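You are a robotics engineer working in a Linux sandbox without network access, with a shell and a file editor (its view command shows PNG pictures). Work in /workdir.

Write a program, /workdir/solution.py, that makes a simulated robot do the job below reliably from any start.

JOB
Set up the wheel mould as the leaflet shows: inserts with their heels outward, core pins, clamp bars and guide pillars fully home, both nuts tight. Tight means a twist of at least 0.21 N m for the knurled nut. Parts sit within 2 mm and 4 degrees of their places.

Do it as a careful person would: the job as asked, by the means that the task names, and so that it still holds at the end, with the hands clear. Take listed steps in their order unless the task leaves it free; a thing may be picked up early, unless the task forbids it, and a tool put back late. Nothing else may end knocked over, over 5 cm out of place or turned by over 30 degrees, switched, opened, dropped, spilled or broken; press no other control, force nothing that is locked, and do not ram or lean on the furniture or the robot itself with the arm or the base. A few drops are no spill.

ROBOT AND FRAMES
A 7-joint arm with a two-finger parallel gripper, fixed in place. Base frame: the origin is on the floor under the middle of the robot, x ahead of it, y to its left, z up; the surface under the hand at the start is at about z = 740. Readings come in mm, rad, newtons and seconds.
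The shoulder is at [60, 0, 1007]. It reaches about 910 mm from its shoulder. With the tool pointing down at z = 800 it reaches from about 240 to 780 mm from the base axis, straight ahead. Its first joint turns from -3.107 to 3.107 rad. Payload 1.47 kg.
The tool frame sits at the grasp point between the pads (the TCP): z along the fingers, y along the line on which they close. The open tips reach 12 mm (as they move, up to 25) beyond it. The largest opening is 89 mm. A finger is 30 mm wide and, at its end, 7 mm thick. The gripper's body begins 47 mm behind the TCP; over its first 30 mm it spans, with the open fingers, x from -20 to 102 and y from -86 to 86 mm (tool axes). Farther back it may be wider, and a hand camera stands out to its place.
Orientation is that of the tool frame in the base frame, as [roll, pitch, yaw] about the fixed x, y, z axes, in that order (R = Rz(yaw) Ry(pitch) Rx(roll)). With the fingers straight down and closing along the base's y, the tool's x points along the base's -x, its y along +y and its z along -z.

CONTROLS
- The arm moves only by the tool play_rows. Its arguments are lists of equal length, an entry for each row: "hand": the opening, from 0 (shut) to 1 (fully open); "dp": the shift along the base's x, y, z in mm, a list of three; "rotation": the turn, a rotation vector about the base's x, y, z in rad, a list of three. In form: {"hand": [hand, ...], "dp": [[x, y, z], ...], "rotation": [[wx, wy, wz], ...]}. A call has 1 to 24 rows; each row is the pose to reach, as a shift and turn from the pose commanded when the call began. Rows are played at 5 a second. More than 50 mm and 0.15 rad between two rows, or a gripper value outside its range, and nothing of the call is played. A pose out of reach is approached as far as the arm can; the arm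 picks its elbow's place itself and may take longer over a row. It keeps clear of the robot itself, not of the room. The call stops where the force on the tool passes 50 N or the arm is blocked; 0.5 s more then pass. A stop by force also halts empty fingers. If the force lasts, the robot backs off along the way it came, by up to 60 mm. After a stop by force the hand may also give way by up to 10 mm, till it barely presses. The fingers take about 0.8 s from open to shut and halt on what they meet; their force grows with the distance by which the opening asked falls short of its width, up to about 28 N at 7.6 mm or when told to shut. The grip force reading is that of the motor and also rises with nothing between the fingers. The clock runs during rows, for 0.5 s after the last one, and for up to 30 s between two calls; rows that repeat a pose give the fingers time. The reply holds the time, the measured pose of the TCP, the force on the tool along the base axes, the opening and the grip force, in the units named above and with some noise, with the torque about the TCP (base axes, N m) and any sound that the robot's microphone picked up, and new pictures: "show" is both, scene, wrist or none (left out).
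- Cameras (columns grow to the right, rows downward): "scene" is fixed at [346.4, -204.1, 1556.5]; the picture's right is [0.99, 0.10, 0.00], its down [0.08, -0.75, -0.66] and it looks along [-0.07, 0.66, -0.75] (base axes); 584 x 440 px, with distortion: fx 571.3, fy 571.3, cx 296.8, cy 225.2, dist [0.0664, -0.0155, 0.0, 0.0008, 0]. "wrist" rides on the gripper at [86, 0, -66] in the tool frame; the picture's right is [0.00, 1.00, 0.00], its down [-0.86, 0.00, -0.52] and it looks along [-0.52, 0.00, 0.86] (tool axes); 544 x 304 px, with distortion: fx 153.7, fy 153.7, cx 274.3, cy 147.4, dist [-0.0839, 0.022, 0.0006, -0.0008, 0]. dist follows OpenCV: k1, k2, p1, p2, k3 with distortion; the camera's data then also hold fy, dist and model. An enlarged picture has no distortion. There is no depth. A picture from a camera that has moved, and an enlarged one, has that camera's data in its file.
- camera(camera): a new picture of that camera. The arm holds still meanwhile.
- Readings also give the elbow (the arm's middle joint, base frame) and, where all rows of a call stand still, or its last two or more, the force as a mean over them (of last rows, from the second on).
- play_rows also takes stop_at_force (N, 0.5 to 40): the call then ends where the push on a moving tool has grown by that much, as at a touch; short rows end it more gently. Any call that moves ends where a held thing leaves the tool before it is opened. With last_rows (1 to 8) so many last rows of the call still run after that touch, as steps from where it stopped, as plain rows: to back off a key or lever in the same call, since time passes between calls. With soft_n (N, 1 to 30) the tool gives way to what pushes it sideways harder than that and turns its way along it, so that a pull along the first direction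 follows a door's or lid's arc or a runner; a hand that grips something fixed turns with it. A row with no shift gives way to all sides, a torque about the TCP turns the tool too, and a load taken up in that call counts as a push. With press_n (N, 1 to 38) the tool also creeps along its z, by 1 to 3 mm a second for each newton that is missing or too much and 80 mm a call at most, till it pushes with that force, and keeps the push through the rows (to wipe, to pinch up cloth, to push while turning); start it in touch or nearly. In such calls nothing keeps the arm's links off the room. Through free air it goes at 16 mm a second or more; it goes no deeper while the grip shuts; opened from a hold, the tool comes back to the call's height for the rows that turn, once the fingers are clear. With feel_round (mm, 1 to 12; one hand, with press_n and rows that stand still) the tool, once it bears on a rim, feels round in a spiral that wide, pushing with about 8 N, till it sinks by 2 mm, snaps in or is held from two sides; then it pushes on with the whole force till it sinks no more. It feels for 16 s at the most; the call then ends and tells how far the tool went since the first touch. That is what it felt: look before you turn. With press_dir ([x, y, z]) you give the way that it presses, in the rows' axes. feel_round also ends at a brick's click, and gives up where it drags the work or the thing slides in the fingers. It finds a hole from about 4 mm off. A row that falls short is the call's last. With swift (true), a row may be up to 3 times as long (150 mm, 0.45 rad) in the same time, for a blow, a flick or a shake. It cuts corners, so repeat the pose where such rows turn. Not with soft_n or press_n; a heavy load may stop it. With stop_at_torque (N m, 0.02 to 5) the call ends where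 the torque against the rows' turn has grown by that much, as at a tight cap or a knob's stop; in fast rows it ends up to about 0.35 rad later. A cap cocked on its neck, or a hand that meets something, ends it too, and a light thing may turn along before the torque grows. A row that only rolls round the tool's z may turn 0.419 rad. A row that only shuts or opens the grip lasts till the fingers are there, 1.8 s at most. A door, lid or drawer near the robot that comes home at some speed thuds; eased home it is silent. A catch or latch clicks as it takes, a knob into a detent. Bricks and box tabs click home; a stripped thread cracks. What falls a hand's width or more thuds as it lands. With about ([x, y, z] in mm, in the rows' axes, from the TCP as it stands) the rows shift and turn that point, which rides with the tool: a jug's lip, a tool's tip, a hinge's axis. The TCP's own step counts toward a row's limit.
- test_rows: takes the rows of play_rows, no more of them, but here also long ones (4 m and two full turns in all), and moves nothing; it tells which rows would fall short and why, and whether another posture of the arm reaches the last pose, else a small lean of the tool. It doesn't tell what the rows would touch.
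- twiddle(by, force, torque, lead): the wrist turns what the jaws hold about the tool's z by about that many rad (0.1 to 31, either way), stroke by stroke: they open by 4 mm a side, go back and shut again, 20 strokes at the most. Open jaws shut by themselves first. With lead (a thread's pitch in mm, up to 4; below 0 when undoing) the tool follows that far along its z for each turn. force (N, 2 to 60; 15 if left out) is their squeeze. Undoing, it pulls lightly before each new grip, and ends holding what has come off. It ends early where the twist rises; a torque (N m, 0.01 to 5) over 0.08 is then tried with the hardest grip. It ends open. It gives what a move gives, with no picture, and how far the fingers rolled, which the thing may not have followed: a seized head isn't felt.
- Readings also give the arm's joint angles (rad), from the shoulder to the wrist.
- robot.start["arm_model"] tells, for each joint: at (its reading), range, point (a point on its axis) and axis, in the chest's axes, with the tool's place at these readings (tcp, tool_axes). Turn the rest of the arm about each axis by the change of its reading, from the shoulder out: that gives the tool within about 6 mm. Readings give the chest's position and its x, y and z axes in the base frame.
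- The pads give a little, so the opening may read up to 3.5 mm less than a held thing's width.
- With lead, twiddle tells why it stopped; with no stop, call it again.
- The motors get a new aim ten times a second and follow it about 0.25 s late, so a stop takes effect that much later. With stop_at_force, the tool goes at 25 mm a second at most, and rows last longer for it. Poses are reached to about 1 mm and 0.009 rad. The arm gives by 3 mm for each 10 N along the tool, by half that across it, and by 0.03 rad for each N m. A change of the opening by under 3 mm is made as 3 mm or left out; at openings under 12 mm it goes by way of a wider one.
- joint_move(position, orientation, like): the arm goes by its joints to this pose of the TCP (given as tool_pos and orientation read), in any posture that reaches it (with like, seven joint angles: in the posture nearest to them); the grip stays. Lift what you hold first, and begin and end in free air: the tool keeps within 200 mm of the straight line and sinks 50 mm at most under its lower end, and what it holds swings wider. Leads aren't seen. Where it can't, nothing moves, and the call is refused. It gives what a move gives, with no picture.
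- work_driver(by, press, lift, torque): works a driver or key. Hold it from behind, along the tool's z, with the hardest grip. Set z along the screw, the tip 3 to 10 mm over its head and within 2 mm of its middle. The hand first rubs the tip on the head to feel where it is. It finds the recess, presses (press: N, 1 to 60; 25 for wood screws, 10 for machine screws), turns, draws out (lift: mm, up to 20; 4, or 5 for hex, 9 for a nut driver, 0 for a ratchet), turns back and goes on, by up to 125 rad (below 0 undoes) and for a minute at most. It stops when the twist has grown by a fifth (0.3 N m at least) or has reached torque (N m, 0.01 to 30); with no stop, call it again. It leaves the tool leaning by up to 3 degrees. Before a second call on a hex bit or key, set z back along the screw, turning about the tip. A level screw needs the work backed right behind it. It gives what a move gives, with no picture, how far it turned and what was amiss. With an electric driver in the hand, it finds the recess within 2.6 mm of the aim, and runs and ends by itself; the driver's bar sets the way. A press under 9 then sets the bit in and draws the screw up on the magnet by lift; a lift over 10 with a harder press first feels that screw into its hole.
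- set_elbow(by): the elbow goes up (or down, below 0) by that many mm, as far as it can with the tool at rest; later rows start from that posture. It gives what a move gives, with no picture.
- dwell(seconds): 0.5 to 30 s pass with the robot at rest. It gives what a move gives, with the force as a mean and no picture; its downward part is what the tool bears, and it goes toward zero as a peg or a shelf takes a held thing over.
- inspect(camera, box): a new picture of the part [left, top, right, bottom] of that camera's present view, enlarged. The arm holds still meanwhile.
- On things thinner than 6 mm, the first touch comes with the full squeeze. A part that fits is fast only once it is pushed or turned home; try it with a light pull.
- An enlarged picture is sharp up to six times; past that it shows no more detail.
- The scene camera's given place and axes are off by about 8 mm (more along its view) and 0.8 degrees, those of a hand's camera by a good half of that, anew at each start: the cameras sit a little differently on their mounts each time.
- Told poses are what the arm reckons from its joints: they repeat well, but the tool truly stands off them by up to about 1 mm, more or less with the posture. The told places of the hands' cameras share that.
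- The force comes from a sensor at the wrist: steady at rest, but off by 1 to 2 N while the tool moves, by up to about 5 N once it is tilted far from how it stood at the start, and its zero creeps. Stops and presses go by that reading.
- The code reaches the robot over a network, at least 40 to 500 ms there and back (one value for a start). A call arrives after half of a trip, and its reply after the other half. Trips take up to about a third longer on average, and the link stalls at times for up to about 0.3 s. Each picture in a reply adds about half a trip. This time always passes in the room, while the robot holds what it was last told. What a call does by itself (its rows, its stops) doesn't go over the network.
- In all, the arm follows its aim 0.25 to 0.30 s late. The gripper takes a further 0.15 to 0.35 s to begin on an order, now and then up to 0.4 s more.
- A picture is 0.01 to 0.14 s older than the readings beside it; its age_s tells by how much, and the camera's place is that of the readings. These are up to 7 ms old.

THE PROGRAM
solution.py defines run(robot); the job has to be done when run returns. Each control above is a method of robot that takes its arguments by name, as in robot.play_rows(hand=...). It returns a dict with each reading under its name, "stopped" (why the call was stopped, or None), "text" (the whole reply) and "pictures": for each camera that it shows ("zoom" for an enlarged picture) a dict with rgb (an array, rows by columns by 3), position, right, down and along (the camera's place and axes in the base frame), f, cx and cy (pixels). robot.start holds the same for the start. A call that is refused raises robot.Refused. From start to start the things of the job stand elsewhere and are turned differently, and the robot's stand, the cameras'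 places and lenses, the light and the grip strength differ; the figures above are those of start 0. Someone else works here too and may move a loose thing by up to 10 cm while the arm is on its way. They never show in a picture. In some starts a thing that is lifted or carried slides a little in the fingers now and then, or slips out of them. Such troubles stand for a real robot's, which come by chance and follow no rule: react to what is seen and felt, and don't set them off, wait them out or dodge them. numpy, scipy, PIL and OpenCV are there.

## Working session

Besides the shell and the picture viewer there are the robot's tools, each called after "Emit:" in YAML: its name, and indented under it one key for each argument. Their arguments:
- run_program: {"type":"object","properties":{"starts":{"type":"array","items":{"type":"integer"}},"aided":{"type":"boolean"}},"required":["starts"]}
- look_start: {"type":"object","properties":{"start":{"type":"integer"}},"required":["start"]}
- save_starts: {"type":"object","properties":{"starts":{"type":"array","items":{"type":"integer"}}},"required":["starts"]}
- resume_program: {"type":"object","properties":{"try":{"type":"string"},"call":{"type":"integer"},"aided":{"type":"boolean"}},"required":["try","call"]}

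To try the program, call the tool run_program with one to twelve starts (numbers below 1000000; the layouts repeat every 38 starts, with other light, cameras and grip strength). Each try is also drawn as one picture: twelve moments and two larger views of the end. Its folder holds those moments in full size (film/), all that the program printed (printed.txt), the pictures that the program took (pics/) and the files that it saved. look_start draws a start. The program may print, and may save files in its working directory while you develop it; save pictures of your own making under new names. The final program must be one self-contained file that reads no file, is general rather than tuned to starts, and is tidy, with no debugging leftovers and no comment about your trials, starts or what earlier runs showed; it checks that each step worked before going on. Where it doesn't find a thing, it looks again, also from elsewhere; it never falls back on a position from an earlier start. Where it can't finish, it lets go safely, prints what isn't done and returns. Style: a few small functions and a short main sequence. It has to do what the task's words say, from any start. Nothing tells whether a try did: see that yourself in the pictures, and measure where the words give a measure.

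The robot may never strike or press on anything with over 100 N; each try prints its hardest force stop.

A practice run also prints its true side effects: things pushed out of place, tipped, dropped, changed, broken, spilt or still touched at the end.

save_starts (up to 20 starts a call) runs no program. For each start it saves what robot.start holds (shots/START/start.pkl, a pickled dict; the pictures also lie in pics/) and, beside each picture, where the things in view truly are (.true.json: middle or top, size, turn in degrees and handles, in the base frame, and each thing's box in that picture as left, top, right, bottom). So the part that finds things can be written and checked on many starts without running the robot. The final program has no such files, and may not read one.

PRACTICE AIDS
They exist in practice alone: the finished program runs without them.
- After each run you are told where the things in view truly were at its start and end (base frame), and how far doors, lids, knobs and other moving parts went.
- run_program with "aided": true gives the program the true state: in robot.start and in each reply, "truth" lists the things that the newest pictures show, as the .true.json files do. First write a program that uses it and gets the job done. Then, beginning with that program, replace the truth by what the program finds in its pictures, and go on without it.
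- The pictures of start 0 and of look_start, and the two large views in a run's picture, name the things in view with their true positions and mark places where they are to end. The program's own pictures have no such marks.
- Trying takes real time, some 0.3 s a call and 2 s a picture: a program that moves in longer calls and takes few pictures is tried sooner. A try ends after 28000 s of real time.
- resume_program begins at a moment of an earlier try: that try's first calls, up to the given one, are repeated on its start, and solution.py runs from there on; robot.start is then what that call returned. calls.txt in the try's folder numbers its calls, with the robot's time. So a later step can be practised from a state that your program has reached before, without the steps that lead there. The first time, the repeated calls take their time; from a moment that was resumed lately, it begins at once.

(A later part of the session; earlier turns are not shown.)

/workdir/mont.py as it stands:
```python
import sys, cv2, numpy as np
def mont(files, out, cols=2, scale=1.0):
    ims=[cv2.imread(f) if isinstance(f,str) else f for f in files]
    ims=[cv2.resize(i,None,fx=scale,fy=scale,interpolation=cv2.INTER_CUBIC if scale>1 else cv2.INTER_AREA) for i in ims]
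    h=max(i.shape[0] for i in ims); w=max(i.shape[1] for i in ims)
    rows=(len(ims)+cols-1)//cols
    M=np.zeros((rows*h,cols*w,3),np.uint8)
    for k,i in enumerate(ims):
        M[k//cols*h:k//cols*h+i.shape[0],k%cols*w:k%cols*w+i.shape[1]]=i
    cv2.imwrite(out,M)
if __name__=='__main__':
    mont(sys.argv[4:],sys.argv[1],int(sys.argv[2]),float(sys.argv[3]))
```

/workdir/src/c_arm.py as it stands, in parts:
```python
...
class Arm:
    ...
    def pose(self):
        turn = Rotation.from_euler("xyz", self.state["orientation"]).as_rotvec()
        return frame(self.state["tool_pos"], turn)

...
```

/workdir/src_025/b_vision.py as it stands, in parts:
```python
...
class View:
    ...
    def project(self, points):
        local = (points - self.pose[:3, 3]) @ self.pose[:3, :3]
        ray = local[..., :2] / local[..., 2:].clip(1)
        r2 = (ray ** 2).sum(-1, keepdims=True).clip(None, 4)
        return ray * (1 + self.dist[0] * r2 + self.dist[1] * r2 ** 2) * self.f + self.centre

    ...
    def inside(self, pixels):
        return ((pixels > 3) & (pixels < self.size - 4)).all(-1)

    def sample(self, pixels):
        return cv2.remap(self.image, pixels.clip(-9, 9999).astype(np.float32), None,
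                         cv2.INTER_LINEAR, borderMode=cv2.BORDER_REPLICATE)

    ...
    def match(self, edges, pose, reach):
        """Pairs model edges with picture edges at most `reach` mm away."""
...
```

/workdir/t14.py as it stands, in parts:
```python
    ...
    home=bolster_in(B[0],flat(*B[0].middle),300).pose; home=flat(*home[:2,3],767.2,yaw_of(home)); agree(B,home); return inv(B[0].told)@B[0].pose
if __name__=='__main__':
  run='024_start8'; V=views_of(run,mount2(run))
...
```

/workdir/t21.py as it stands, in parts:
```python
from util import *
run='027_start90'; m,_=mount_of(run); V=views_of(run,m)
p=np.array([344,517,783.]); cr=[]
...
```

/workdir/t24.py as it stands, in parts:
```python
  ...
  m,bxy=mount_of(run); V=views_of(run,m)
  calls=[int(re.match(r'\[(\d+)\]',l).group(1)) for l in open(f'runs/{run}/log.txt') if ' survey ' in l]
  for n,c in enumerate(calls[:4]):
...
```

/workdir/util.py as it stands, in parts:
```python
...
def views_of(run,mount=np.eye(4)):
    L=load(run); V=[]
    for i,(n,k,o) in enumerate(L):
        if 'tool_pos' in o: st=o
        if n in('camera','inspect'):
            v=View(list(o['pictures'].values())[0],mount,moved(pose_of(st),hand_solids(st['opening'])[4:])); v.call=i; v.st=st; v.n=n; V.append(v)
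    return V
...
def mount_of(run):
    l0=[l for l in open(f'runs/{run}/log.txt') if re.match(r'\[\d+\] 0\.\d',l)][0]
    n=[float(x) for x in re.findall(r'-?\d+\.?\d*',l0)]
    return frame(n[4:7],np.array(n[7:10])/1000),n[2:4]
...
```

View /workdir/v/a.png

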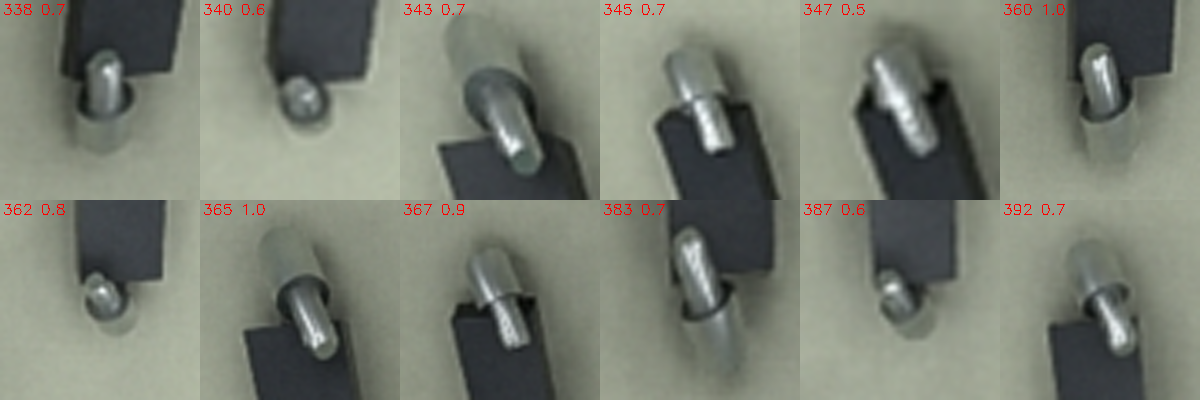

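```bash
cd /workdir && export OMP_NUM_THREADS=1 && cp -r src src_028 && cat > t26.py <<'E'
from util import *
def tiles_of(run):
    m,bxy=mount_of(run) if run[:3] not in('023','024','025') else (None,None); V=views_of(run,m)
    calls=[int(re.match(r'\[(\d+)\]',l).group(1)) for l in open(f'runs/{run}/log.txt') if ' survey ' in l]
    return [[v for v in V if v.call<=c and v.n=='inspect'][-8:] for c in calls],bxy
if __name__=='__main__':
  rows=[]
  for run,p,n in [('028_start128',(391,308,753),6),('027_start90',(344,517,783),6),('026_start14',(545,391,757),6)]:
    S,b=tiles_of(run); p=np.array(p,float); row=[[],[]]
    print(run,[ (norm(a.pose[:3,3]-c.pose[:3,3]).round(1)) for a,c in zip(S[0],S[n])])
    for a,c in zip(S[0],S[n]):
        u=c.project(p)
        if not c.inside(u): continue
        g=np.stack(np.meshgrid(np.arange(-60,60,.75),np.arange(-60,60,.75),[0]),-1)[:,:,0]+p
        A,C=a.sample(a.project(g)),c.sample(c.project(g))
        d=abs(np.log((C+15)/(A+15))).max(-1)
        row[0].append(C[...,::-1]); row[1].append(np.repeat((d*600).clip(0,255)[...,None],3,2))
    for r in row: r+= [r[0]*0]*(6-len(r)); rows.append(np.hstack(r[:6]))
  cv2.imwrite('v/a.png',np.vstack(rows).astype(np.uint8))
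E
python3 t26.py | sed 's/np.float64//g'
```

```text
028_start128 [(1.2), (1.5), (0.9), (0.7), (1.4), (1.2), (0.9), (0.9)]
027_start90 [(0.7), (1.1), (1.1), (1.1), (0.5), (1.0), (0.8), (1.4)]
026_start14 [(69.9), (71.5), (72.1), (71.9), (72.2), (70.4), (71.5), (71.2)]
```

View /workdir/v/a.png

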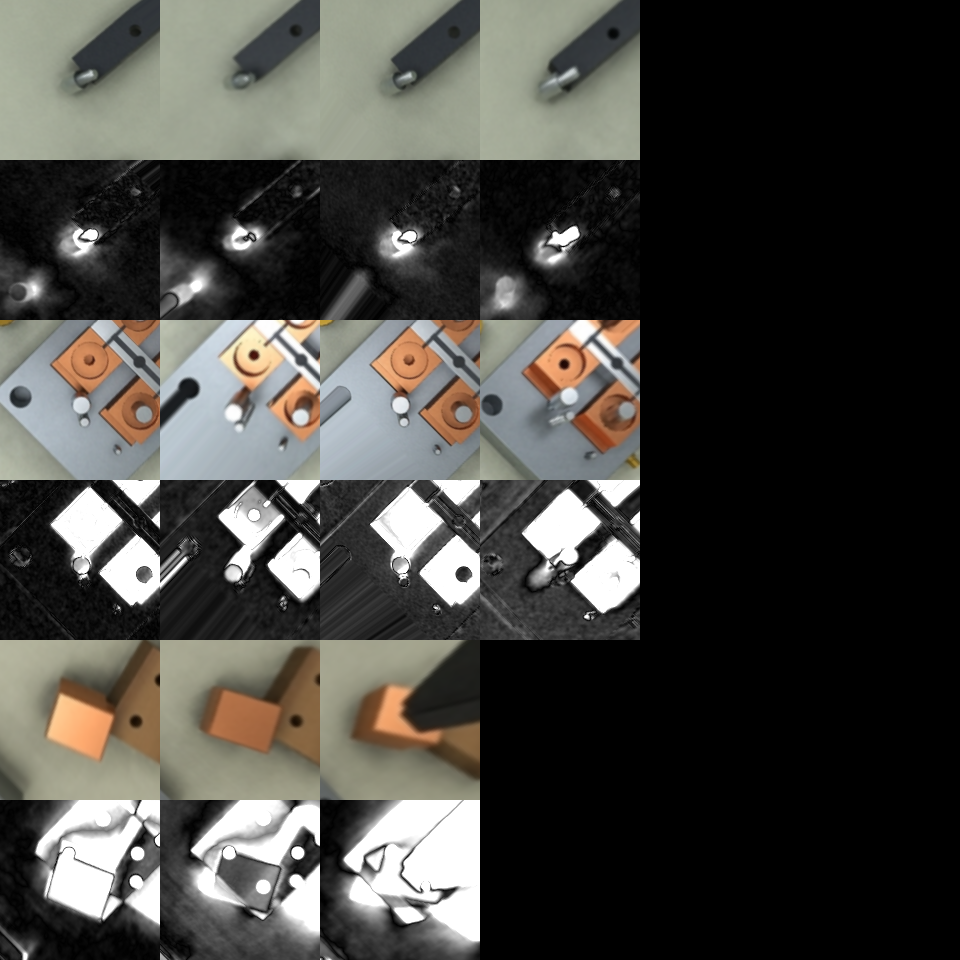

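```bash
cd /workdir && ls && wc -l src/*.py && diff -r src src_028 && echo same && cat b.sh && cat clean.py && cat dev.py
```

```text
D0.pkl
__pycache__
b.sh
c.py
cal.pkl
clean.py
crops.py
dev.py
dk.py
e1.py
ed.py
exp.py
exp1.py
exp2.py
exp3.py
lay.py
lib0.py
m1.py
m2.py
m3.py
mont.py
o1.txt
o2.txt
pics
rows.pkl
rp.py
runs
s.sh
shots
solution.py
src
src_013
src_016
src_019
src_025
src_028
st.py
start0
t1.py
t10.py
t11.py
t12.py
t13.py
t14.py
t15.py
t16.py
t17.py
t18.py
t19.py
t2.py
t20.py
t21.py
t22.py
t23.py
t24.py
t25.py
t26.py
t3.py
t4.py
t5.py
t6.py
t7.py
t8.py
t9.py
t9n.py
util.py
v
vis0.py
  315 src/a_shapes.py
  265 src/b_vision.py
  177 src/c_arm.py
  225 src/d_bench.py
  140 src/e_plan.py
  267 src/f_job.py
 1389 total
same
cd /workdir && cat src/*.py dev.py > solution.py && python3 -m py_compile solution.py && wc -l solution.py
import glob,re
s=''.join(open(f).read() for f in sorted(glob.glob('/workdir/src/*.py')))
s=''.join(l for l in s.splitlines(True) if not re.match(r'\s*LOG\(',l))
assert 'LOG' not in s
compile(s,'solution.py','exec'); open('/workdir/solution.py','w').write(s)
print(len(s.splitlines()),'lines; longest',max(map(len,s.splitlines())))


import pickle as _pk, time as _time, traceback as _tb
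np.set_printoptions(precision=2, suppress=True, linewidth=200)
_LOG = open('log.txt', 'w')
def LOG(*a):
    print('[%d]' % (len(REC.log) - 1), *[round(float(x), 2) if isinstance(x, (float, np.floating)) else x for x in a], file=_LOG, flush=True)
class _Rec:
    def __init__(s, r): s._r = r; s.log = [('start', {}, r.start)]; s.start = r.start; s.Refused = r.Refused
    def __getattr__(s, n):
        def f(**k):
            o = getattr(s._r, n)(**k); s.log.append((n, k, o))
            if o.get('stopped') and 'stop_at_force' not in k: LOG('STOP', n, o['stopped'])
            if o.get('sound'): LOG('SOUND', o['sound'])
            return o
        return f
_run = run
def run(robot):
    global REC
    REC = _Rec(robot); t0 = _time.time()
    try: _run(REC)
    except Exception: LOG(_tb.format_exc()); print(_tb.format_exc()[-90:])
    finally:
        import cv2
        for n, k, o in REC.log:
            for p in o.get('pictures', {}).values(): p['rgb'] = cv2.imencode('.png', p['rgb'])[1]
        _pk.dump(REC.log, open('log.pkl', 'wb')); print('real', round(_time.time() - t0), 'calls', len(REC.log))
```

```bash
cd /workdir && cat src/a_shapes.py src/b_vision.py
```

```text
"""Sets up the wheel mould: inserts, core pins, clamp bars, nuts, guide pillars.

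Lengths are in mm and poses are 4 x 4 matrices in the base frame. A part's own
frame has its origin on its top face, on the axis of its hole, with z up.
"""
from contextlib import suppress
from dataclasses import dataclass, replace
from itertools import combinations, cycle, product

import cv2
import numpy as np
from numpy.linalg import inv, norm
from scipy.optimize import least_squares
from scipy.spatial import Delaunay
from scipy.spatial.transform import Rotation

PI = np.pi
TABLE = 740.0       # height of the bench top
CLEAR = 824.0       # height at which a thing passes over all parts
LOOKOUT = 900.0     # height of the TCP for a look at a part and its neighbours


# ---------------------------------------------------------------- geometry

def frame(at=(0, 0, 0), turn=(0, 0, 0)):
    pose = np.eye(4)
    pose[:3, :3] = Rotation.from_rotvec(turn).as_matrix()
    pose[:3, 3] = at
    return pose


def flat(x, y, z, yaw=0.0):
    return frame((x, y, z), (0, 0, yaw))


def raised(pose, by):
    return flat(0, 0, by) @ pose


def at_height(pose, z):
    return raised(pose, z - pose[2, 3])


def apply(pose, points):
    return np.asarray(points, float) @ pose[:3, :3].T + pose[:3, 3]


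def rotvec(pose):
    return Rotation.from_matrix(pose[:3, :3]).as_rotvec()


def yaw_of(pose):
    return np.arctan2(-pose[0, 1], pose[1, 1])


def apart(a, b):
    return norm(a[:2, 3] - b[:2, 3])


def wrap(angle):
    return (angle + PI) % (2 * PI) - PI


def around(pose, x, y, z=(0,)):
    """The corners of a box about a pose."""
    return apply(pose, [(a, b, c) for a in (-x, x) for b in (-y, y) for c in z])


def line(a, b, step=2.5):
    """Edge samples: rows of point and tangent."""
    a, b = np.array(a, float), np.array(b, float)
    count = max(2, int(norm(b - a) / step))
    share = (np.arange(count)[:, None] + 1) / (count + 1)
    return np.hstack([a + (b - a) * share, np.tile((b - a) / norm(b - a), (count, 1))])


def chain(corners, z, step=2.5):
    return np.vstack([line((*a, z), (*b, z), step) for a, b in zip(corners, corners[1:])])


def rect(x0, x1, y0, y1, z, step=2.5):
    return chain([(x0, y0), (x1, y0), (x1, y1), (x0, y1), (x0, y0)], z, step)


def ring(x, y, z, radius, count=24):
    t = np.arange(count) * 2 * PI / count
    cos, sin, nil = np.cos(t), np.sin(t), np.zeros(count)
    return np.stack([x + radius * cos, y + radius * sin, z + nil, -sin, cos, nil], 1)


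def block(x0, x1, y0, y1, z0, z1, corner=0.0):
    """A solid: its pose, its half sizes and the radius of its upright corners."""
    low, high = np.array([x0, y0, z0], float), np.array([x1, y1, z1], float)
    return frame((low + high) / 2), abs(high - low) / 2, corner


def post(x, y, radius, z0, z1):
    return block(x - radius, x + radius, y - radius, y + radius, z0, z1, radius)


def moved(pose, solids):
    return [(pose @ at, half, corner) for at, half, corner in solids]


def distance(solids, points):
    """Signed distance from each point to the nearest solid."""
    nearest = np.full(points.shape[:-1], 1e3)
    for at, half, corner in solids:
        out = abs((points - at[:3, 3]) @ at[:3, :3]) - half + (corner, corner, 0)
        x, y, z = out[..., 0], out[..., 1], out[..., 2]
        side = np.hypot(x.clip(0), y.clip(0)) + np.maximum(x, y).clip(None, 0) - corner
        nearest = np.minimum(
            nearest, np.hypot(side.clip(0), z.clip(0)) + np.maximum(side, z).clip(None, 0))
    return nearest


def skin(solids):
    """Points spread over the faces of block-shaped solids."""
    points = []
    for at, half, _ in solids:
        step = max(6, half.min() / 1.5)
        axes = [np.linspace(-h, h, int(2 * h / step) + 2) for h in half]
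        grid = np.stack(np.meshgrid(*axes), -1).reshape(-1, 3)
        points.append(apply(at, grid[(abs(grid) >= half - 1e-6).any(1)]))
    return np.vstack(points)


# ---------------------------------------------------------------- the things

@dataclass(eq=False)
class Kind:
    name: str
    height: float
    edges: np.ndarray       # those at z = 0 outline the top face
    solids: list
    patch: np.ndarray = None  # points of the top face at which the colour is read
    colour: callable = None   # test of red, green and blue, relative to the bench top
    period: float = 0.0     # turn after which the top face looks alike; 0 if round
    grain: float = 1.0      # mm per pixel of the search
    rough: float = 0.3      # by which its edges may stray from those listed
    width: float = 0.0      # between the fingers
    depth: float = 0.0      # of the fingertips below the top face
    seats: tuple = ()       # poses in the bolster's frame
    entry: float = 0.0      # height over its seat at which the part first meets it
    twins: tuple = (np.eye(4),)     # turns after which its outline is the same
    mark: np.ndarray = None   # points of a dark mark that tells the twins apart
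    upright: "Kind" = None    # for a part that has fallen, what it is when it stands right
    better: tuple = ()      # the kinds that it becomes by a turn about y, each with its pose
    setback: float = 7.0    # of the fingers from its middle, to keep them off the bench after that turn

    @property
    def part(self):
        return self.upright or self


def both_ends(*seats):
    return tuple(flat(0, 0, 0, turn) @ seat for seat in seats for turn in (0, PI))


def bolster_edges():
    edges = [rect(-99.9, 99.9, -61.7, 61.7, 0, 5), rect(-7.7, 7.7, -44.9, 44.9, 12.8, 5),
             ring(0, 0, 12.8, 4.4, 12)]
    for s in (1, -1):
        edges += [ring(85.1 * s, 44.2 * s, 0, 7.95), ring(60 * s, 0, 26.7, 2.85, 10)]
        edges += [chain([(10 * s, 8.4 * t), (50.5 * s, 8.4 * t), (50.5 * s, 45.6 * t),
                         (10 * s, 45.6 * t)], 0, 4) for t in (1, -1)]
    return np.vstack(edges)


def insert_edges():
    h = 17.75
    return np.vstack(
        [rect(-h, h, -h, h, 0), ring(0, 0, 0, 14.1, 36), ring(0, 0, -4.7, 4.05, 12),
         line((-17.5, 1.25, 0), (-14.3, 1.25, 0), 1), line((-17.5, -1.25, 0), (-14.3, -1.25, 0), 1),
         chain([(h, -h), (23.8, -h), (23.8, h), (h, h)], -12), rect(-h, 23.8, -h, h, -26, 5)])


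def on_its_side(kind, *ends):
    """A fallen pin or pillar; the origin is at its middle, and x points to its foot."""
    half, radius = kind.height / 2, kind.width / 2
    tops = [frame((-end * half, 0, 0), (0, -end * PI / 2, 0)) for end in ends]
    return Kind(f"fallen {kind.name}", radius, rect(-half, half, -radius, radius, 0), moved(tops[0], kind.solids),
                period=2 * PI, width=kind.width, depth=8, upright=kind, better=[(kind, top) for top in tops])


def insert_wireframe():
    profile = [(-18, -24.3), (-18, 0), (18, 0), (18, -12), (24, -12), (24, -24.3)]
    edges = [ring(0, 0, 0, 14.1, 36), rect(-16.8, 22.8, -16.8, 16.8, -26)]
    for (x, z), (next_x, next_z) in zip(profile, profile[1:] + profile[:1]):
        edges += [line((x, -18, z), (x, 18, z))]
        edges += [line((x, y, z), (next_x, y, next_z)) for y in (-18, 18)]
    return np.vstack(edges)


def nut_wireframe():
    return np.vstack([ring(0, 0, z, radius, int(3 * radius))
                      for z, radius in [(-0.3, 13.6), (-8.7, 13.6), (-14, 8.2), (0, 4.2), (-14, 4.2)]])


def tumbled(kind, yaw, pitch, by_way_of=None, **more):
    """An insert or a nut on another face; the origin is at the middle of the top of its bounding box."""
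    turn = frame(turn=(0, pitch, 0)) @ flat(0, 0, 0, yaw)
    points, tangents = np.hsplit(insert_wireframe() if kind is INSERT else nut_wireframe(), 2)
    size = np.ptp(apply(turn, points), axis=0)
    rest = frame(size * (0.5, 0.5, 0) - apply(turn, points).max(0)) @ turn
    better = (by_way_of, rest @ inv(by_way_of.better[0][1])) if by_way_of else (kind, rest)
    return Kind(f"tumbled {kind.name}", size[2], np.hstack([apply(rest, points), apply(turn, tangents)]).round(3),
                moved(rest, kind.solids), ring(0, 0, 0, 8), kind.colour, period=2 * PI, grain=1.6, rough=0.5,
                width=size[1], depth=max(10, size[2] - 10), upright=kind, better=[better], **more)


def turns(count):
    return tuple(flat(0, 0, 0, 2 * PI * k / count) for k in range(count))


def brass(r, g, b):
    return (b < 0.64 * g) & (r < 1.5 * g)


def copper(r, g, b):
    return r > 1.08 * g and 0.55 * g < b < 0.95 * g


def steel(r, g, b):
    return g > 0.45 and r < 1.15 * g and b > 1.03 * g


BOLSTER = Kind(
    "bolster", 27.2, bolster_edges(),
    [block(-100, 100, -61.7, 61.7, -27.2, 0), block(-7.7, 7.7, -45, 45, 0, 12.8),
     post(60, 0, 4, 0, 26.7), post(-60, 0, 4, 0, 26.7), post(60, -38, 3, 0, 9.5),
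     post(-60, 38, 3, 0, 9.5)],
    rect(-90, 90, -55, 55, 0, 20), lambda r, g, b: g > 0.25 and b > g, period=PI, grain=2.5)
HOLDER = Kind(
    "pin holder", 20, np.vstack([rect(-36, 36, -36, 36, 0, 4)] + [
        ring(x, y, 0, 4.6, 12) for x in (-18, 18) for y in (-18, 18)]),
    [block(-36, 36, -36, 36, -20, 0)],
    ring(0, 0, 0, 10), lambda r, g, b: r > 1.15 * g > 1.2 * b, period=PI / 2, grain=2)
LEAFLET = Kind("leaflet", 0, rect(-210, 210, 0, 297, 0, 10), [block(-230, 230, 0, 305, -240, 0)])
INSERT = Kind(
    "insert", 26, insert_edges(),
    [block(-17.75, 17.75, -17.75, 17.75, -26, 0), block(17, 23.8, -17.75, 17.75, -26, -12)],
    ring(0, 0, 0, 16), copper, period=PI / 2, grain=1.2,
    width=35.6, depth=10, seats=both_ends(flat(26.1, 27, 12.8), flat(26.1, -27, 12.8)), entry=26,
    twins=turns(4), mark=line((-17, 0, 0), (-15, 0, 0), 0.6))
PIN = Kind(
    "core pin", 30, ring(0, 0, 0, 6.03, 40),
    [post(0, 0, 7, -15, 0), post(0, 0, 4, -30, -15)],
    ring(0, 0, 0, 3), steel, grain=0.7,
    width=14, depth=8, seats=both_ends(flat(26.1, 27, 23.2), flat(26.1, -27, 23.2)), entry=15)
BAR = Kind(
    "clamp bar", 12, np.vstack([rect(-15.5, 9.8, -49.8, 49.8, 0, 4), ring(0, 0, 0, 4.7),
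                                ring(0, -38, 0, 3.45, 20)]),
    [block(-15.5, 9.8, -49.8, 49.8, -12, 0)],
    rect(-11, -7, -40, 40, 0, 10), lambda r, g, b: g < 0.7 and b > 1.03 * g, period=2 * PI,
    grain=1.6, width=25.4, depth=6, seats=both_ends(flat(60, 0, 12.8)), entry=26,
    twins=(np.eye(4), flat(-5.7, 0, 0, PI)))
NUT = Kind(
    "knurled nut", 14, np.vstack([ring(0, 0, 0, 13.3, 41), ring(0, 0, 0, 4.15, 30)]),
    [post(0, 0, 13.6, -9, 0), post(0, 0, 8.2, -14, -9)],
    ring(0, 0, 0, 9), brass, grain=1,
    width=27.3, depth=9, seats=both_ends(flat(60, 0, 26.8)), entry=14)
PILLAR = Kind(
    "guide pillar", 70, ring(0, 0, 0, 6.8, 40),
    [post(0, 0, 8, -70, 0)],
    ring(0, 0, 0, 3.5), steel, grain=0.7,
    width=16, depth=22, seats=both_ends(flat(85.1, 44.2, 46.9)), entry=23)
STEPS = (INSERT, PIN, BAR, NUT, PILLAR)
LYING = (on_its_side(PIN, 1), on_its_side(PILLAR, 1, -1))
HEEL_UP = tumbled(INSERT, 0, -PI / 2)
ON_ITS_RIM = tumbled(NUT, 0, PI / 2, twins=turns(24))
TUMBLED = (HEEL_UP, tumbled(INSERT, PI / 2, PI / 2), tumbled(INSERT, -PI / 2, PI / 2), tumbled(INSERT, 0, PI, HEEL_UP),
           ON_ITS_RIM, tumbled(NUT, 0, PI, ON_ITS_RIM, setback=-3))
UPTURNED = Kind(
    "upturned core pin", 15, np.vstack([ring(0, 0, 0, 6.9, 40), ring(0, 0, 15, 3.2, 24)]),
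    [post(0, 0, 7, -15, 0), post(0, 0, 4, 0, 15)],
    ring(0, 0, 0, 5.4), steel, grain=0.7, width=14, depth=8, upright=PIN)


@dataclass(eq=False)
class Thing:
    kind: Kind
    pose: np.ndarray
    score: float = 1.0      # share of its edges that the pictures bear out

    def solids(self):
        return moved(self.pose, self.kind.solids)

    def among(self, things):
        return any(other.kind is self.kind and apart(other.pose, self.pose) < 5 for other in things)

    def bounds(self, margin=8):
        return around(self.pose, *abs(self.kind.edges[:, :2]).max(0) + margin, z=(0, -self.kind.height))


SHOULDER = np.array([60.0, 0.0, 1007.0])
UPPER_ARM, FOREARM, FULL_SPAN = 297.7, 351.2, 632.0
FULL_OPENING = 88.8


def tip_length(opening):
    """How far the fingertips reach beyond the TCP; the fingers swing on 55 mm links."""
    return np.sqrt(55 ** 2 - (opening / 2 - 8.9) ** 2) - 30.6


def hand_solids(opening):
    tip, gap = tip_length(opening), opening / 2
    solids = [block(-40, 40, -60, 60, -150, -77), block(70, 104, -20, 20, -85, -47),
              block(-80, -40, -25, 25, -150, -90), block(-22, 31, -50, 50, -77, -47)]
    for s in (1, -1):
        solids += [block(-15, 15, s * gap, s * (gap + 7), tip - 8, tip),
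                   block(-15, 15, s * gap, s * (gap + 12.5), tip - 43, tip - 8),
                   block(-23, 23, s * gap, s * (gap + 24), tip - 55, tip - 43),
                   block(-23, 23, s * min(gap, 20), s * max(gap + 44, 58), -77, tip - 55)]
    return solids


# ---------------------------------------------------------------- seeing

CLOSE = (5, 3, 1.5, 0.7, 0.4)   # reaches of a fit in a close picture


class View:
    """A picture and its camera. `mount` corrects the camera's told pose, `blind` hides."""

    def __init__(self, picture, mount=np.eye(4), blind=()):
        self.told = np.eye(4)
        self.told[:3] = np.transpose([picture[k] for k in ("right", "down", "along", "position")])
        self.pose, self.blind = self.told @ mount, list(blind)
        self.f, self.centre = picture["f"], np.array([picture["cx"], picture["cy"]])
        self.dist = picture.get("dist", (0, 0))
        self.rgb = picture["rgb"]
        self.image = cv2.GaussianBlur(self.rgb.astype(np.float32), (0, 0), 0.7)
        self.size = np.array(self.rgb.shape[1::-1])

    @property
    def middle(self):
        """The point of the bench top at which the camera looks."""
        return self.pose[:3, 3] + self.pose[:3, 2] * (TABLE - self.pose[2, 3]) / self.pose[2, 2]

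    def project(self, points):
        local = (points - self.pose[:3, 3]) @ self.pose[:3, :3]
        ray = local[..., :2] / local[..., 2:].clip(1)
        r2 = (ray ** 2).sum(-1, keepdims=True).clip(None, 4)
        return ray * (1 + self.dist[0] * r2 + self.dist[1] * r2 ** 2) * self.f + self.centre

    def rays(self, pixels):
        lens = np.array([[self.f, 0, self.centre[0]], [0, self.f, self.centre[1]], [0, 0, 1]])
        local = cv2.undistortPoints(np.reshape(pixels, (-1, 1, 2)), lens, np.r_[self.dist[:2], 0.0, 0])
        rays = np.insert(local[:, 0], 2, 1, axis=1) @ self.pose[:3, :3].T
        return rays / norm(rays, axis=1, keepdims=True)

    def inside(self, pixels):
        return ((pixels > 3) & (pixels < self.size - 4)).all(-1)

    def sample(self, pixels):
        return cv2.remap(self.image, pixels.clip(-9, 9999).astype(np.float32), None,
                         cv2.INTER_LINEAR, borderMode=cv2.BORDER_REPLICATE)

    def sees(self, points, solids=()):
        rays = self.pose[:3, 3] - points
        length = norm(rays, axis=1, keepdims=True)
        rays, shown = rays / length, self.inside(self.project(points))
        near = points[:, None] + rays[:, None] * np.geomspace(2, 70, 18)[:, None]
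        far = points[:, None] + rays[:, None] * (length - np.arange(45, 150, 4)).clip(2)[..., None]
        return shown & (distance(solids, near).min(1) > -0.3) & (distance(self.blind, far).min(1) > 0)

    def edges_near(self, pixels, normals, reach):
        """Offset along each normal to the nearest clear edge, NaN where there is none."""
        steps = np.arange(-reach - 1.5, reach + 1.6, 0.5)
        across = pixels[:, None] + normals[:, None] * steps[:, None]
        along = (normals[:, ::-1] * (1.5, -1.5))[:, None]
        profile = sum(self.sample(across + k * along) for k in (-1, 0, 1)) / 3
        slope = norm(profile[:, 2:] - profile[:, :-2], axis=2)
        before, here, after, steps = slope[:, :-2], slope[:, 1:-1], slope[:, 2:], steps[2:-2]
        peak = (here >= before) & (here > after) & (here > 3.5)
        merit = peak * np.sqrt(here.clip(None, 30)) * np.exp(-(steps / reach) ** 2)
        best = np.arange(len(pixels)), merit.argmax(1)
        bend = (before - 2 * here + after)[best].clip(None, -1e-6)
        return np.where(peak[best], steps[best[1]] + 0.25 * (before - after)[best] / bend, np.nan)

    def match(self, edges, pose, reach):
        """Pairs model edges with picture edges at most `reach` mm away."""
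        points = apply(pose, edges[:, :3])
        pixels = self.project(points)
        tangents = self.project(points + 0.1 * edges[:, 3:] @ pose[:3, :3].T) - pixels
        normals = tangents[:, ::-1] * (1, -1) / norm(tangents, axis=1, keepdims=True).clip(1e-9)
        scale = self.f / norm(pose[:3, 3] - self.pose[:3, 3])
        return pixels, normals, self.edges_near(pixels, normals, max(2.0, reach * scale))

    def colour(self, pose, points):
        return np.median(self.sample(self.project(apply(pose, points[None, :, :3])))[0], axis=0)


def shifted(pose, by):
    return pose @ frame(by[:3], by[3:6])


def fit(kind, pose, views, spread, others=(), reaches=(3, 1.5, 0.7), mount=None):
    """Lays a kind's edges on those of the views, starting from `pose`.

    `spread` tells how far the pose may be off, as shifts and turns in its own axes. With
    `mount`, the spread of the camera's seat on the hand, the views' cameras are fitted too.
    """
    spread = np.concatenate([spread, () if mount is None else mount])
    cameras, x = [view.pose for view in views], np.zeros(len(spread))

    def place(x):
        if mount is not None:
            for view, camera in zip(views, cameras):
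                view.pose = shifted(camera, (x * spread)[6:])
        return shifted(pose, x * spread)

    def misses(x):
        at = place(x)
        return np.concatenate([((view.project(apply(at, points)) - pixels) * normals).sum(1)
                               for view, points, pixels, normals in pairs])

    solids = moved(pose, kind.solids) + list(others)
    shown = [(view, kind.edges[view.sees(apply(pose, kind.edges[:, :3]), solids)]) for view in views]
    total = sum(len(edges) for _, edges in shown)
    if total < 0.3 * len(kind.edges):
        return Thing(kind, pose, 0.0)
    for reach in reaches:
        pairs = []
        for view, edges in shown:
            if len(edges):
                pixels, normals, off = view.match(edges, place(x), reach)
                ok = ~np.isnan(off)
                pairs.append((view, edges[ok, :3], (pixels + normals * off[:, None])[ok], normals[ok]))
        slopes = np.stack([(misses(x + 1e-3 * e) - misses(x)) / 1e-3 for e in np.eye(len(x))], 1)
        miss = misses(x)
        if len(miss) < 8:
            return Thing(kind, pose, 0.0)
        for _ in range(8):
            noise = max(0.35, 1.5 * np.median(abs(miss)))
            weighted = slopes.T / (noise ** 2 + miss ** 2) / 4
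            step = -np.linalg.solve(weighted @ slopes + np.eye(len(x)), weighted @ miss + x)
            x, miss = x + step, miss + slopes @ step
    tolerance = np.concatenate([
        np.full(len(points), max(0.8, kind.rough * view.f / norm(pose[:3, 3] - view.pose[:3, 3])))
        for view, points, _, _ in pairs])
    return Thing(kind, place(x), (abs(miss) < tolerance).sum() / total)


def level_grid(centre, span, z, grain):
    steps = np.arange(-span, span, grain)
    x, y = np.meshgrid(centre[0] + steps, centre[1] + steps)
    return np.stack([x, y, np.full_like(x, z)], -1)


def edge_field(view, grid):
    """The view's edge directions, as doubled angles, at the points of a grid."""
    pixels = view.project(grid)
    image = cv2.GaussianBlur(view.sample(pixels), (0, 0), 0.7)
    slope = cv2.Sobel(image, cv2.CV_32F, 1, 0) + 1j * cv2.Sobel(image, cv2.CV_32F, 0, 1)
    field = (slope ** 2).sum(-1) * view.inside(pixels)
    return (field / (abs(field) + 30 ** 2)).astype(np.complex64)


def likely_places(kind, view, z, centre, span, count):
    """Poses near `centre` at which the outline of the kind's top face shows best."""
    grain, top = kind.grain, kind.edges[kind.edges[:, 2] == 0]
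    grid = level_grid(centre, span, z, grain)
    field = edge_field(view, grid)
    half = int(norm(top[:, :2], axis=1).max() / grain) + 2
    yaws = np.linspace(0, kind.period, max(1, int(kind.period * half / 2.5)), endpoint=False)
    best, best_yaw = np.zeros(field.shape, np.float32), np.zeros(field.shape)
    for yaw in yaws:
        spots = (top[:, 0] + 1j * top[:, 1]) * np.exp(1j * yaw) / grain
        kernel = np.zeros((2 * half + 1,) * 2, complex)
        np.add.at(kernel, (np.rint(spots.imag).astype(int) + half, np.rint(spots.real).astype(int) + half),
                  -((top[:, 3] + 1j * top[:, 4]) * np.exp(1j * yaw)) ** 2 / len(top))
        score = sum(cv2.filter2D(part(field), -1, part(kernel), borderType=cv2.BORDER_CONSTANT)
                    for part in (np.real, np.imag))
        best_yaw[score > best] = yaw
        best = np.maximum(best, score)
    peaks = np.argwhere((best == cv2.dilate(best, np.ones((9, 9)))) & (best > 0.25))
    peaks = sorted(map(tuple, peaks), key=lambda peak: -best[peak])[:count]
    return [Thing(kind, flat(*grid[peak], best_yaw[peak]), best[peak]) for peak in peaks]


def blobs(view, mask, grid):
    """The points of a grid that lie in a mask of the picture, blob by blob."""
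    pixels = view.project(grid).clip(-9, 9999).astype(np.float32)
    shown = cv2.remap(mask.astype(np.uint8), pixels, None, cv2.INTER_NEAREST)
    count, labels = cv2.connectedComponents(cv2.morphologyEx(shown, cv2.MORPH_OPEN, np.ones((3, 3))))
    return [grid[labels == label, :2] for label in range(1, count)]


def rough_places(kind, view, tint):
    """Poses at which a view shows the kind's colour and outline; a tumbled nut goes by its size."""
    if kind.upright is NUT:
        grid = level_grid(view.middle, 300, TABLE + kind.height / 2, 1)
        return [Thing(kind, flat(*blob.mean(0), TABLE + kind.height))
                for blob in blobs(view, brass(*np.moveaxis(view.image / tint, 2, 0)), grid) if 150 < len(blob) < 1000]
    return [guess for guess in likely_places(kind, view, TABLE + kind.height, view.middle, 300, 40)
            if guess.score > 0.35 and kind.colour(*view.colour(guess.pose, kind.patch) / tint)]


def lying_in(view, tint, centre, span, others):
    """Pins and pillars on their sides. They mirror the bench, but for a steely band on top."""
    _, green, blue = np.moveaxis(view.image / tint, 2, 0)
    steely = (blue > 1.02 * green + 0.02).astype(np.uint8)
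    for at, (x, y, z), _ in others + view.blind:
        corners = view.project(around(at, x + 1, y + 1, (-z, z))).clip(-9999, 9999)
        cv2.fillConvexPoly(steely, cv2.convexHull(corners.astype(np.int32)), 0)
    for band in blobs(view, steely, level_grid(centre, span, TABLE + 11, 0.7)):
        axes = np.linalg.eigh(np.cov(band.T))[1]
        across, along = ((band - band.mean(0)) @ axes).T
        middle = (along.min() + along.max()) / 2
        foot = axes[:, 1] * np.copysign(1, middle)
        for kind in LYING:
            misfit = abs(np.ptp(along) - kind.upright.height)
            if misfit < 6 and 1.2 < across.std() < kind.width / 4:
                x, y = band.mean(0) + middle * axes[:, 1]
                yield Thing(kind, flat(x, y, TABLE + kind.height, np.arctan2(foot[1], foot[0])), 1 - misfit / 15)


def refit(thing, views, others=(), slack=3.0):
    """The thing, standing as before, laid on its edges in the views."""
    spread = (slack, slack, 0, 0, 0, 0.05 if thing.kind.period else 0)
    return fit(thing.kind, thing.pose, views, spread, others, (slack, slack / 2, 0.7))


def darkness(thing, view):
    """How much darker the thing is where it should bear its mark than to either side."""
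    if thing.kind.mark is None:
        return 1.0
    mark, *sides = (view.colour(thing.pose @ flat(0, y, 0), thing.kind.mark)[0] for y in (0, -4, 4))
    return max(0, 1 - mark / max(min(sides), 1))


def best_twin(thing, view, others=()):
    return max((refit(Thing(thing.kind, thing.pose @ twin), [view], others) for twin in thing.kind.twins),
               key=lambda twin: twin.score + darkness(twin, view))


def confirmed(thing, view):
    return thing.score > (0.65 if thing.kind in TUMBLED else 0.55) and darkness(thing, view) > 0.12


def feature_points(views):
    """Points in space that show in two of the views."""
    sift, seen, points = cv2.SIFT_create(contrastThreshold=0.015), [], [np.zeros((0, 3))]
    for view in views:
        marks, looks = sift.detectAndCompute(cv2.cvtColor(view.rgb, cv2.COLOR_RGB2GRAY), None)
        if len(marks) > 2:
            seen.append((view.pose[:3, 3], view.rays([mark.pt for mark in marks]), looks))
    for (a, rays_a, looks_a), (b, rays_b, looks_b) in combinations(seen, 2):
        pairs = [one for one, two in cv2.BFMatcher().knnMatch(looks_a, looks_b, 2)
                 if one.distance < 0.8 * two.distance]
        u, w = rays_a[[pair.queryIdx for pair in pairs]], rays_b[[pair.trainIdx for pair in pairs]]
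        across = np.cross(u, w)
        sine2 = (across ** 2).sum(1).clip(1e-9)
        s, t = ((np.cross(b - a, ray) * across).sum(1) / sine2 for ray in (w, u))
        near, far = a + u * s[:, None], b + w * t[:, None]
        points.append(near[(norm(near - far, axis=1) < 0.008 * s) & (t > 120) & (sine2 > 0.01)])
    return np.vstack(points)


def find_leaflet(views):
    """The leaflet stands in the steep, sloping plane on which most feature points lie."""
    points = feature_points(views)
    points = points[(points[:, 2] > TABLE + 30) & (points[:, 2] < TABLE + 300)]
    if len(points) < 25:
        return None
    trios = points[np.random.default_rng(0).integers(len(points), size=(3, 2000))]
    normals = np.cross(trios[1] - trios[0], trios[2] - trios[0])
    normals /= norm(normals, axis=1, keepdims=True).clip(1e-9)
    on = abs(normals @ points.T - (normals * trios[0]).sum(1, keepdims=True)) < 4
    face = points[on[(on.sum(1) * (abs(abs(normals[:, 2]) - 0.45) < 0.2)).argmax()]]
    normal = np.linalg.svd(face - face.mean(0), full_matrices=False)[2][2]
    normal *= np.sign(normal[2])
    pose = flat(*face.mean(0), np.arctan2(normal[0], -normal[1])) @ frame(turn=(np.arccos(normal[2]), 0, 0))
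    pose = pose @ flat(0, (TABLE - pose[2, 3]) / pose[2, 1], 0)
    left, right = np.percentile(apply(inv(pose), face)[:, 0], (5, 95))
    shifts = np.linspace(right - 210, left + 210, 40)
    return max((fit(LEAFLET, pose @ flat(shift, 0, 0), views, (2, 2, 2, 0.01, 0.01, 0), reaches=(4, 2))
                for shift in shifts), key=lambda found: found.score)
```

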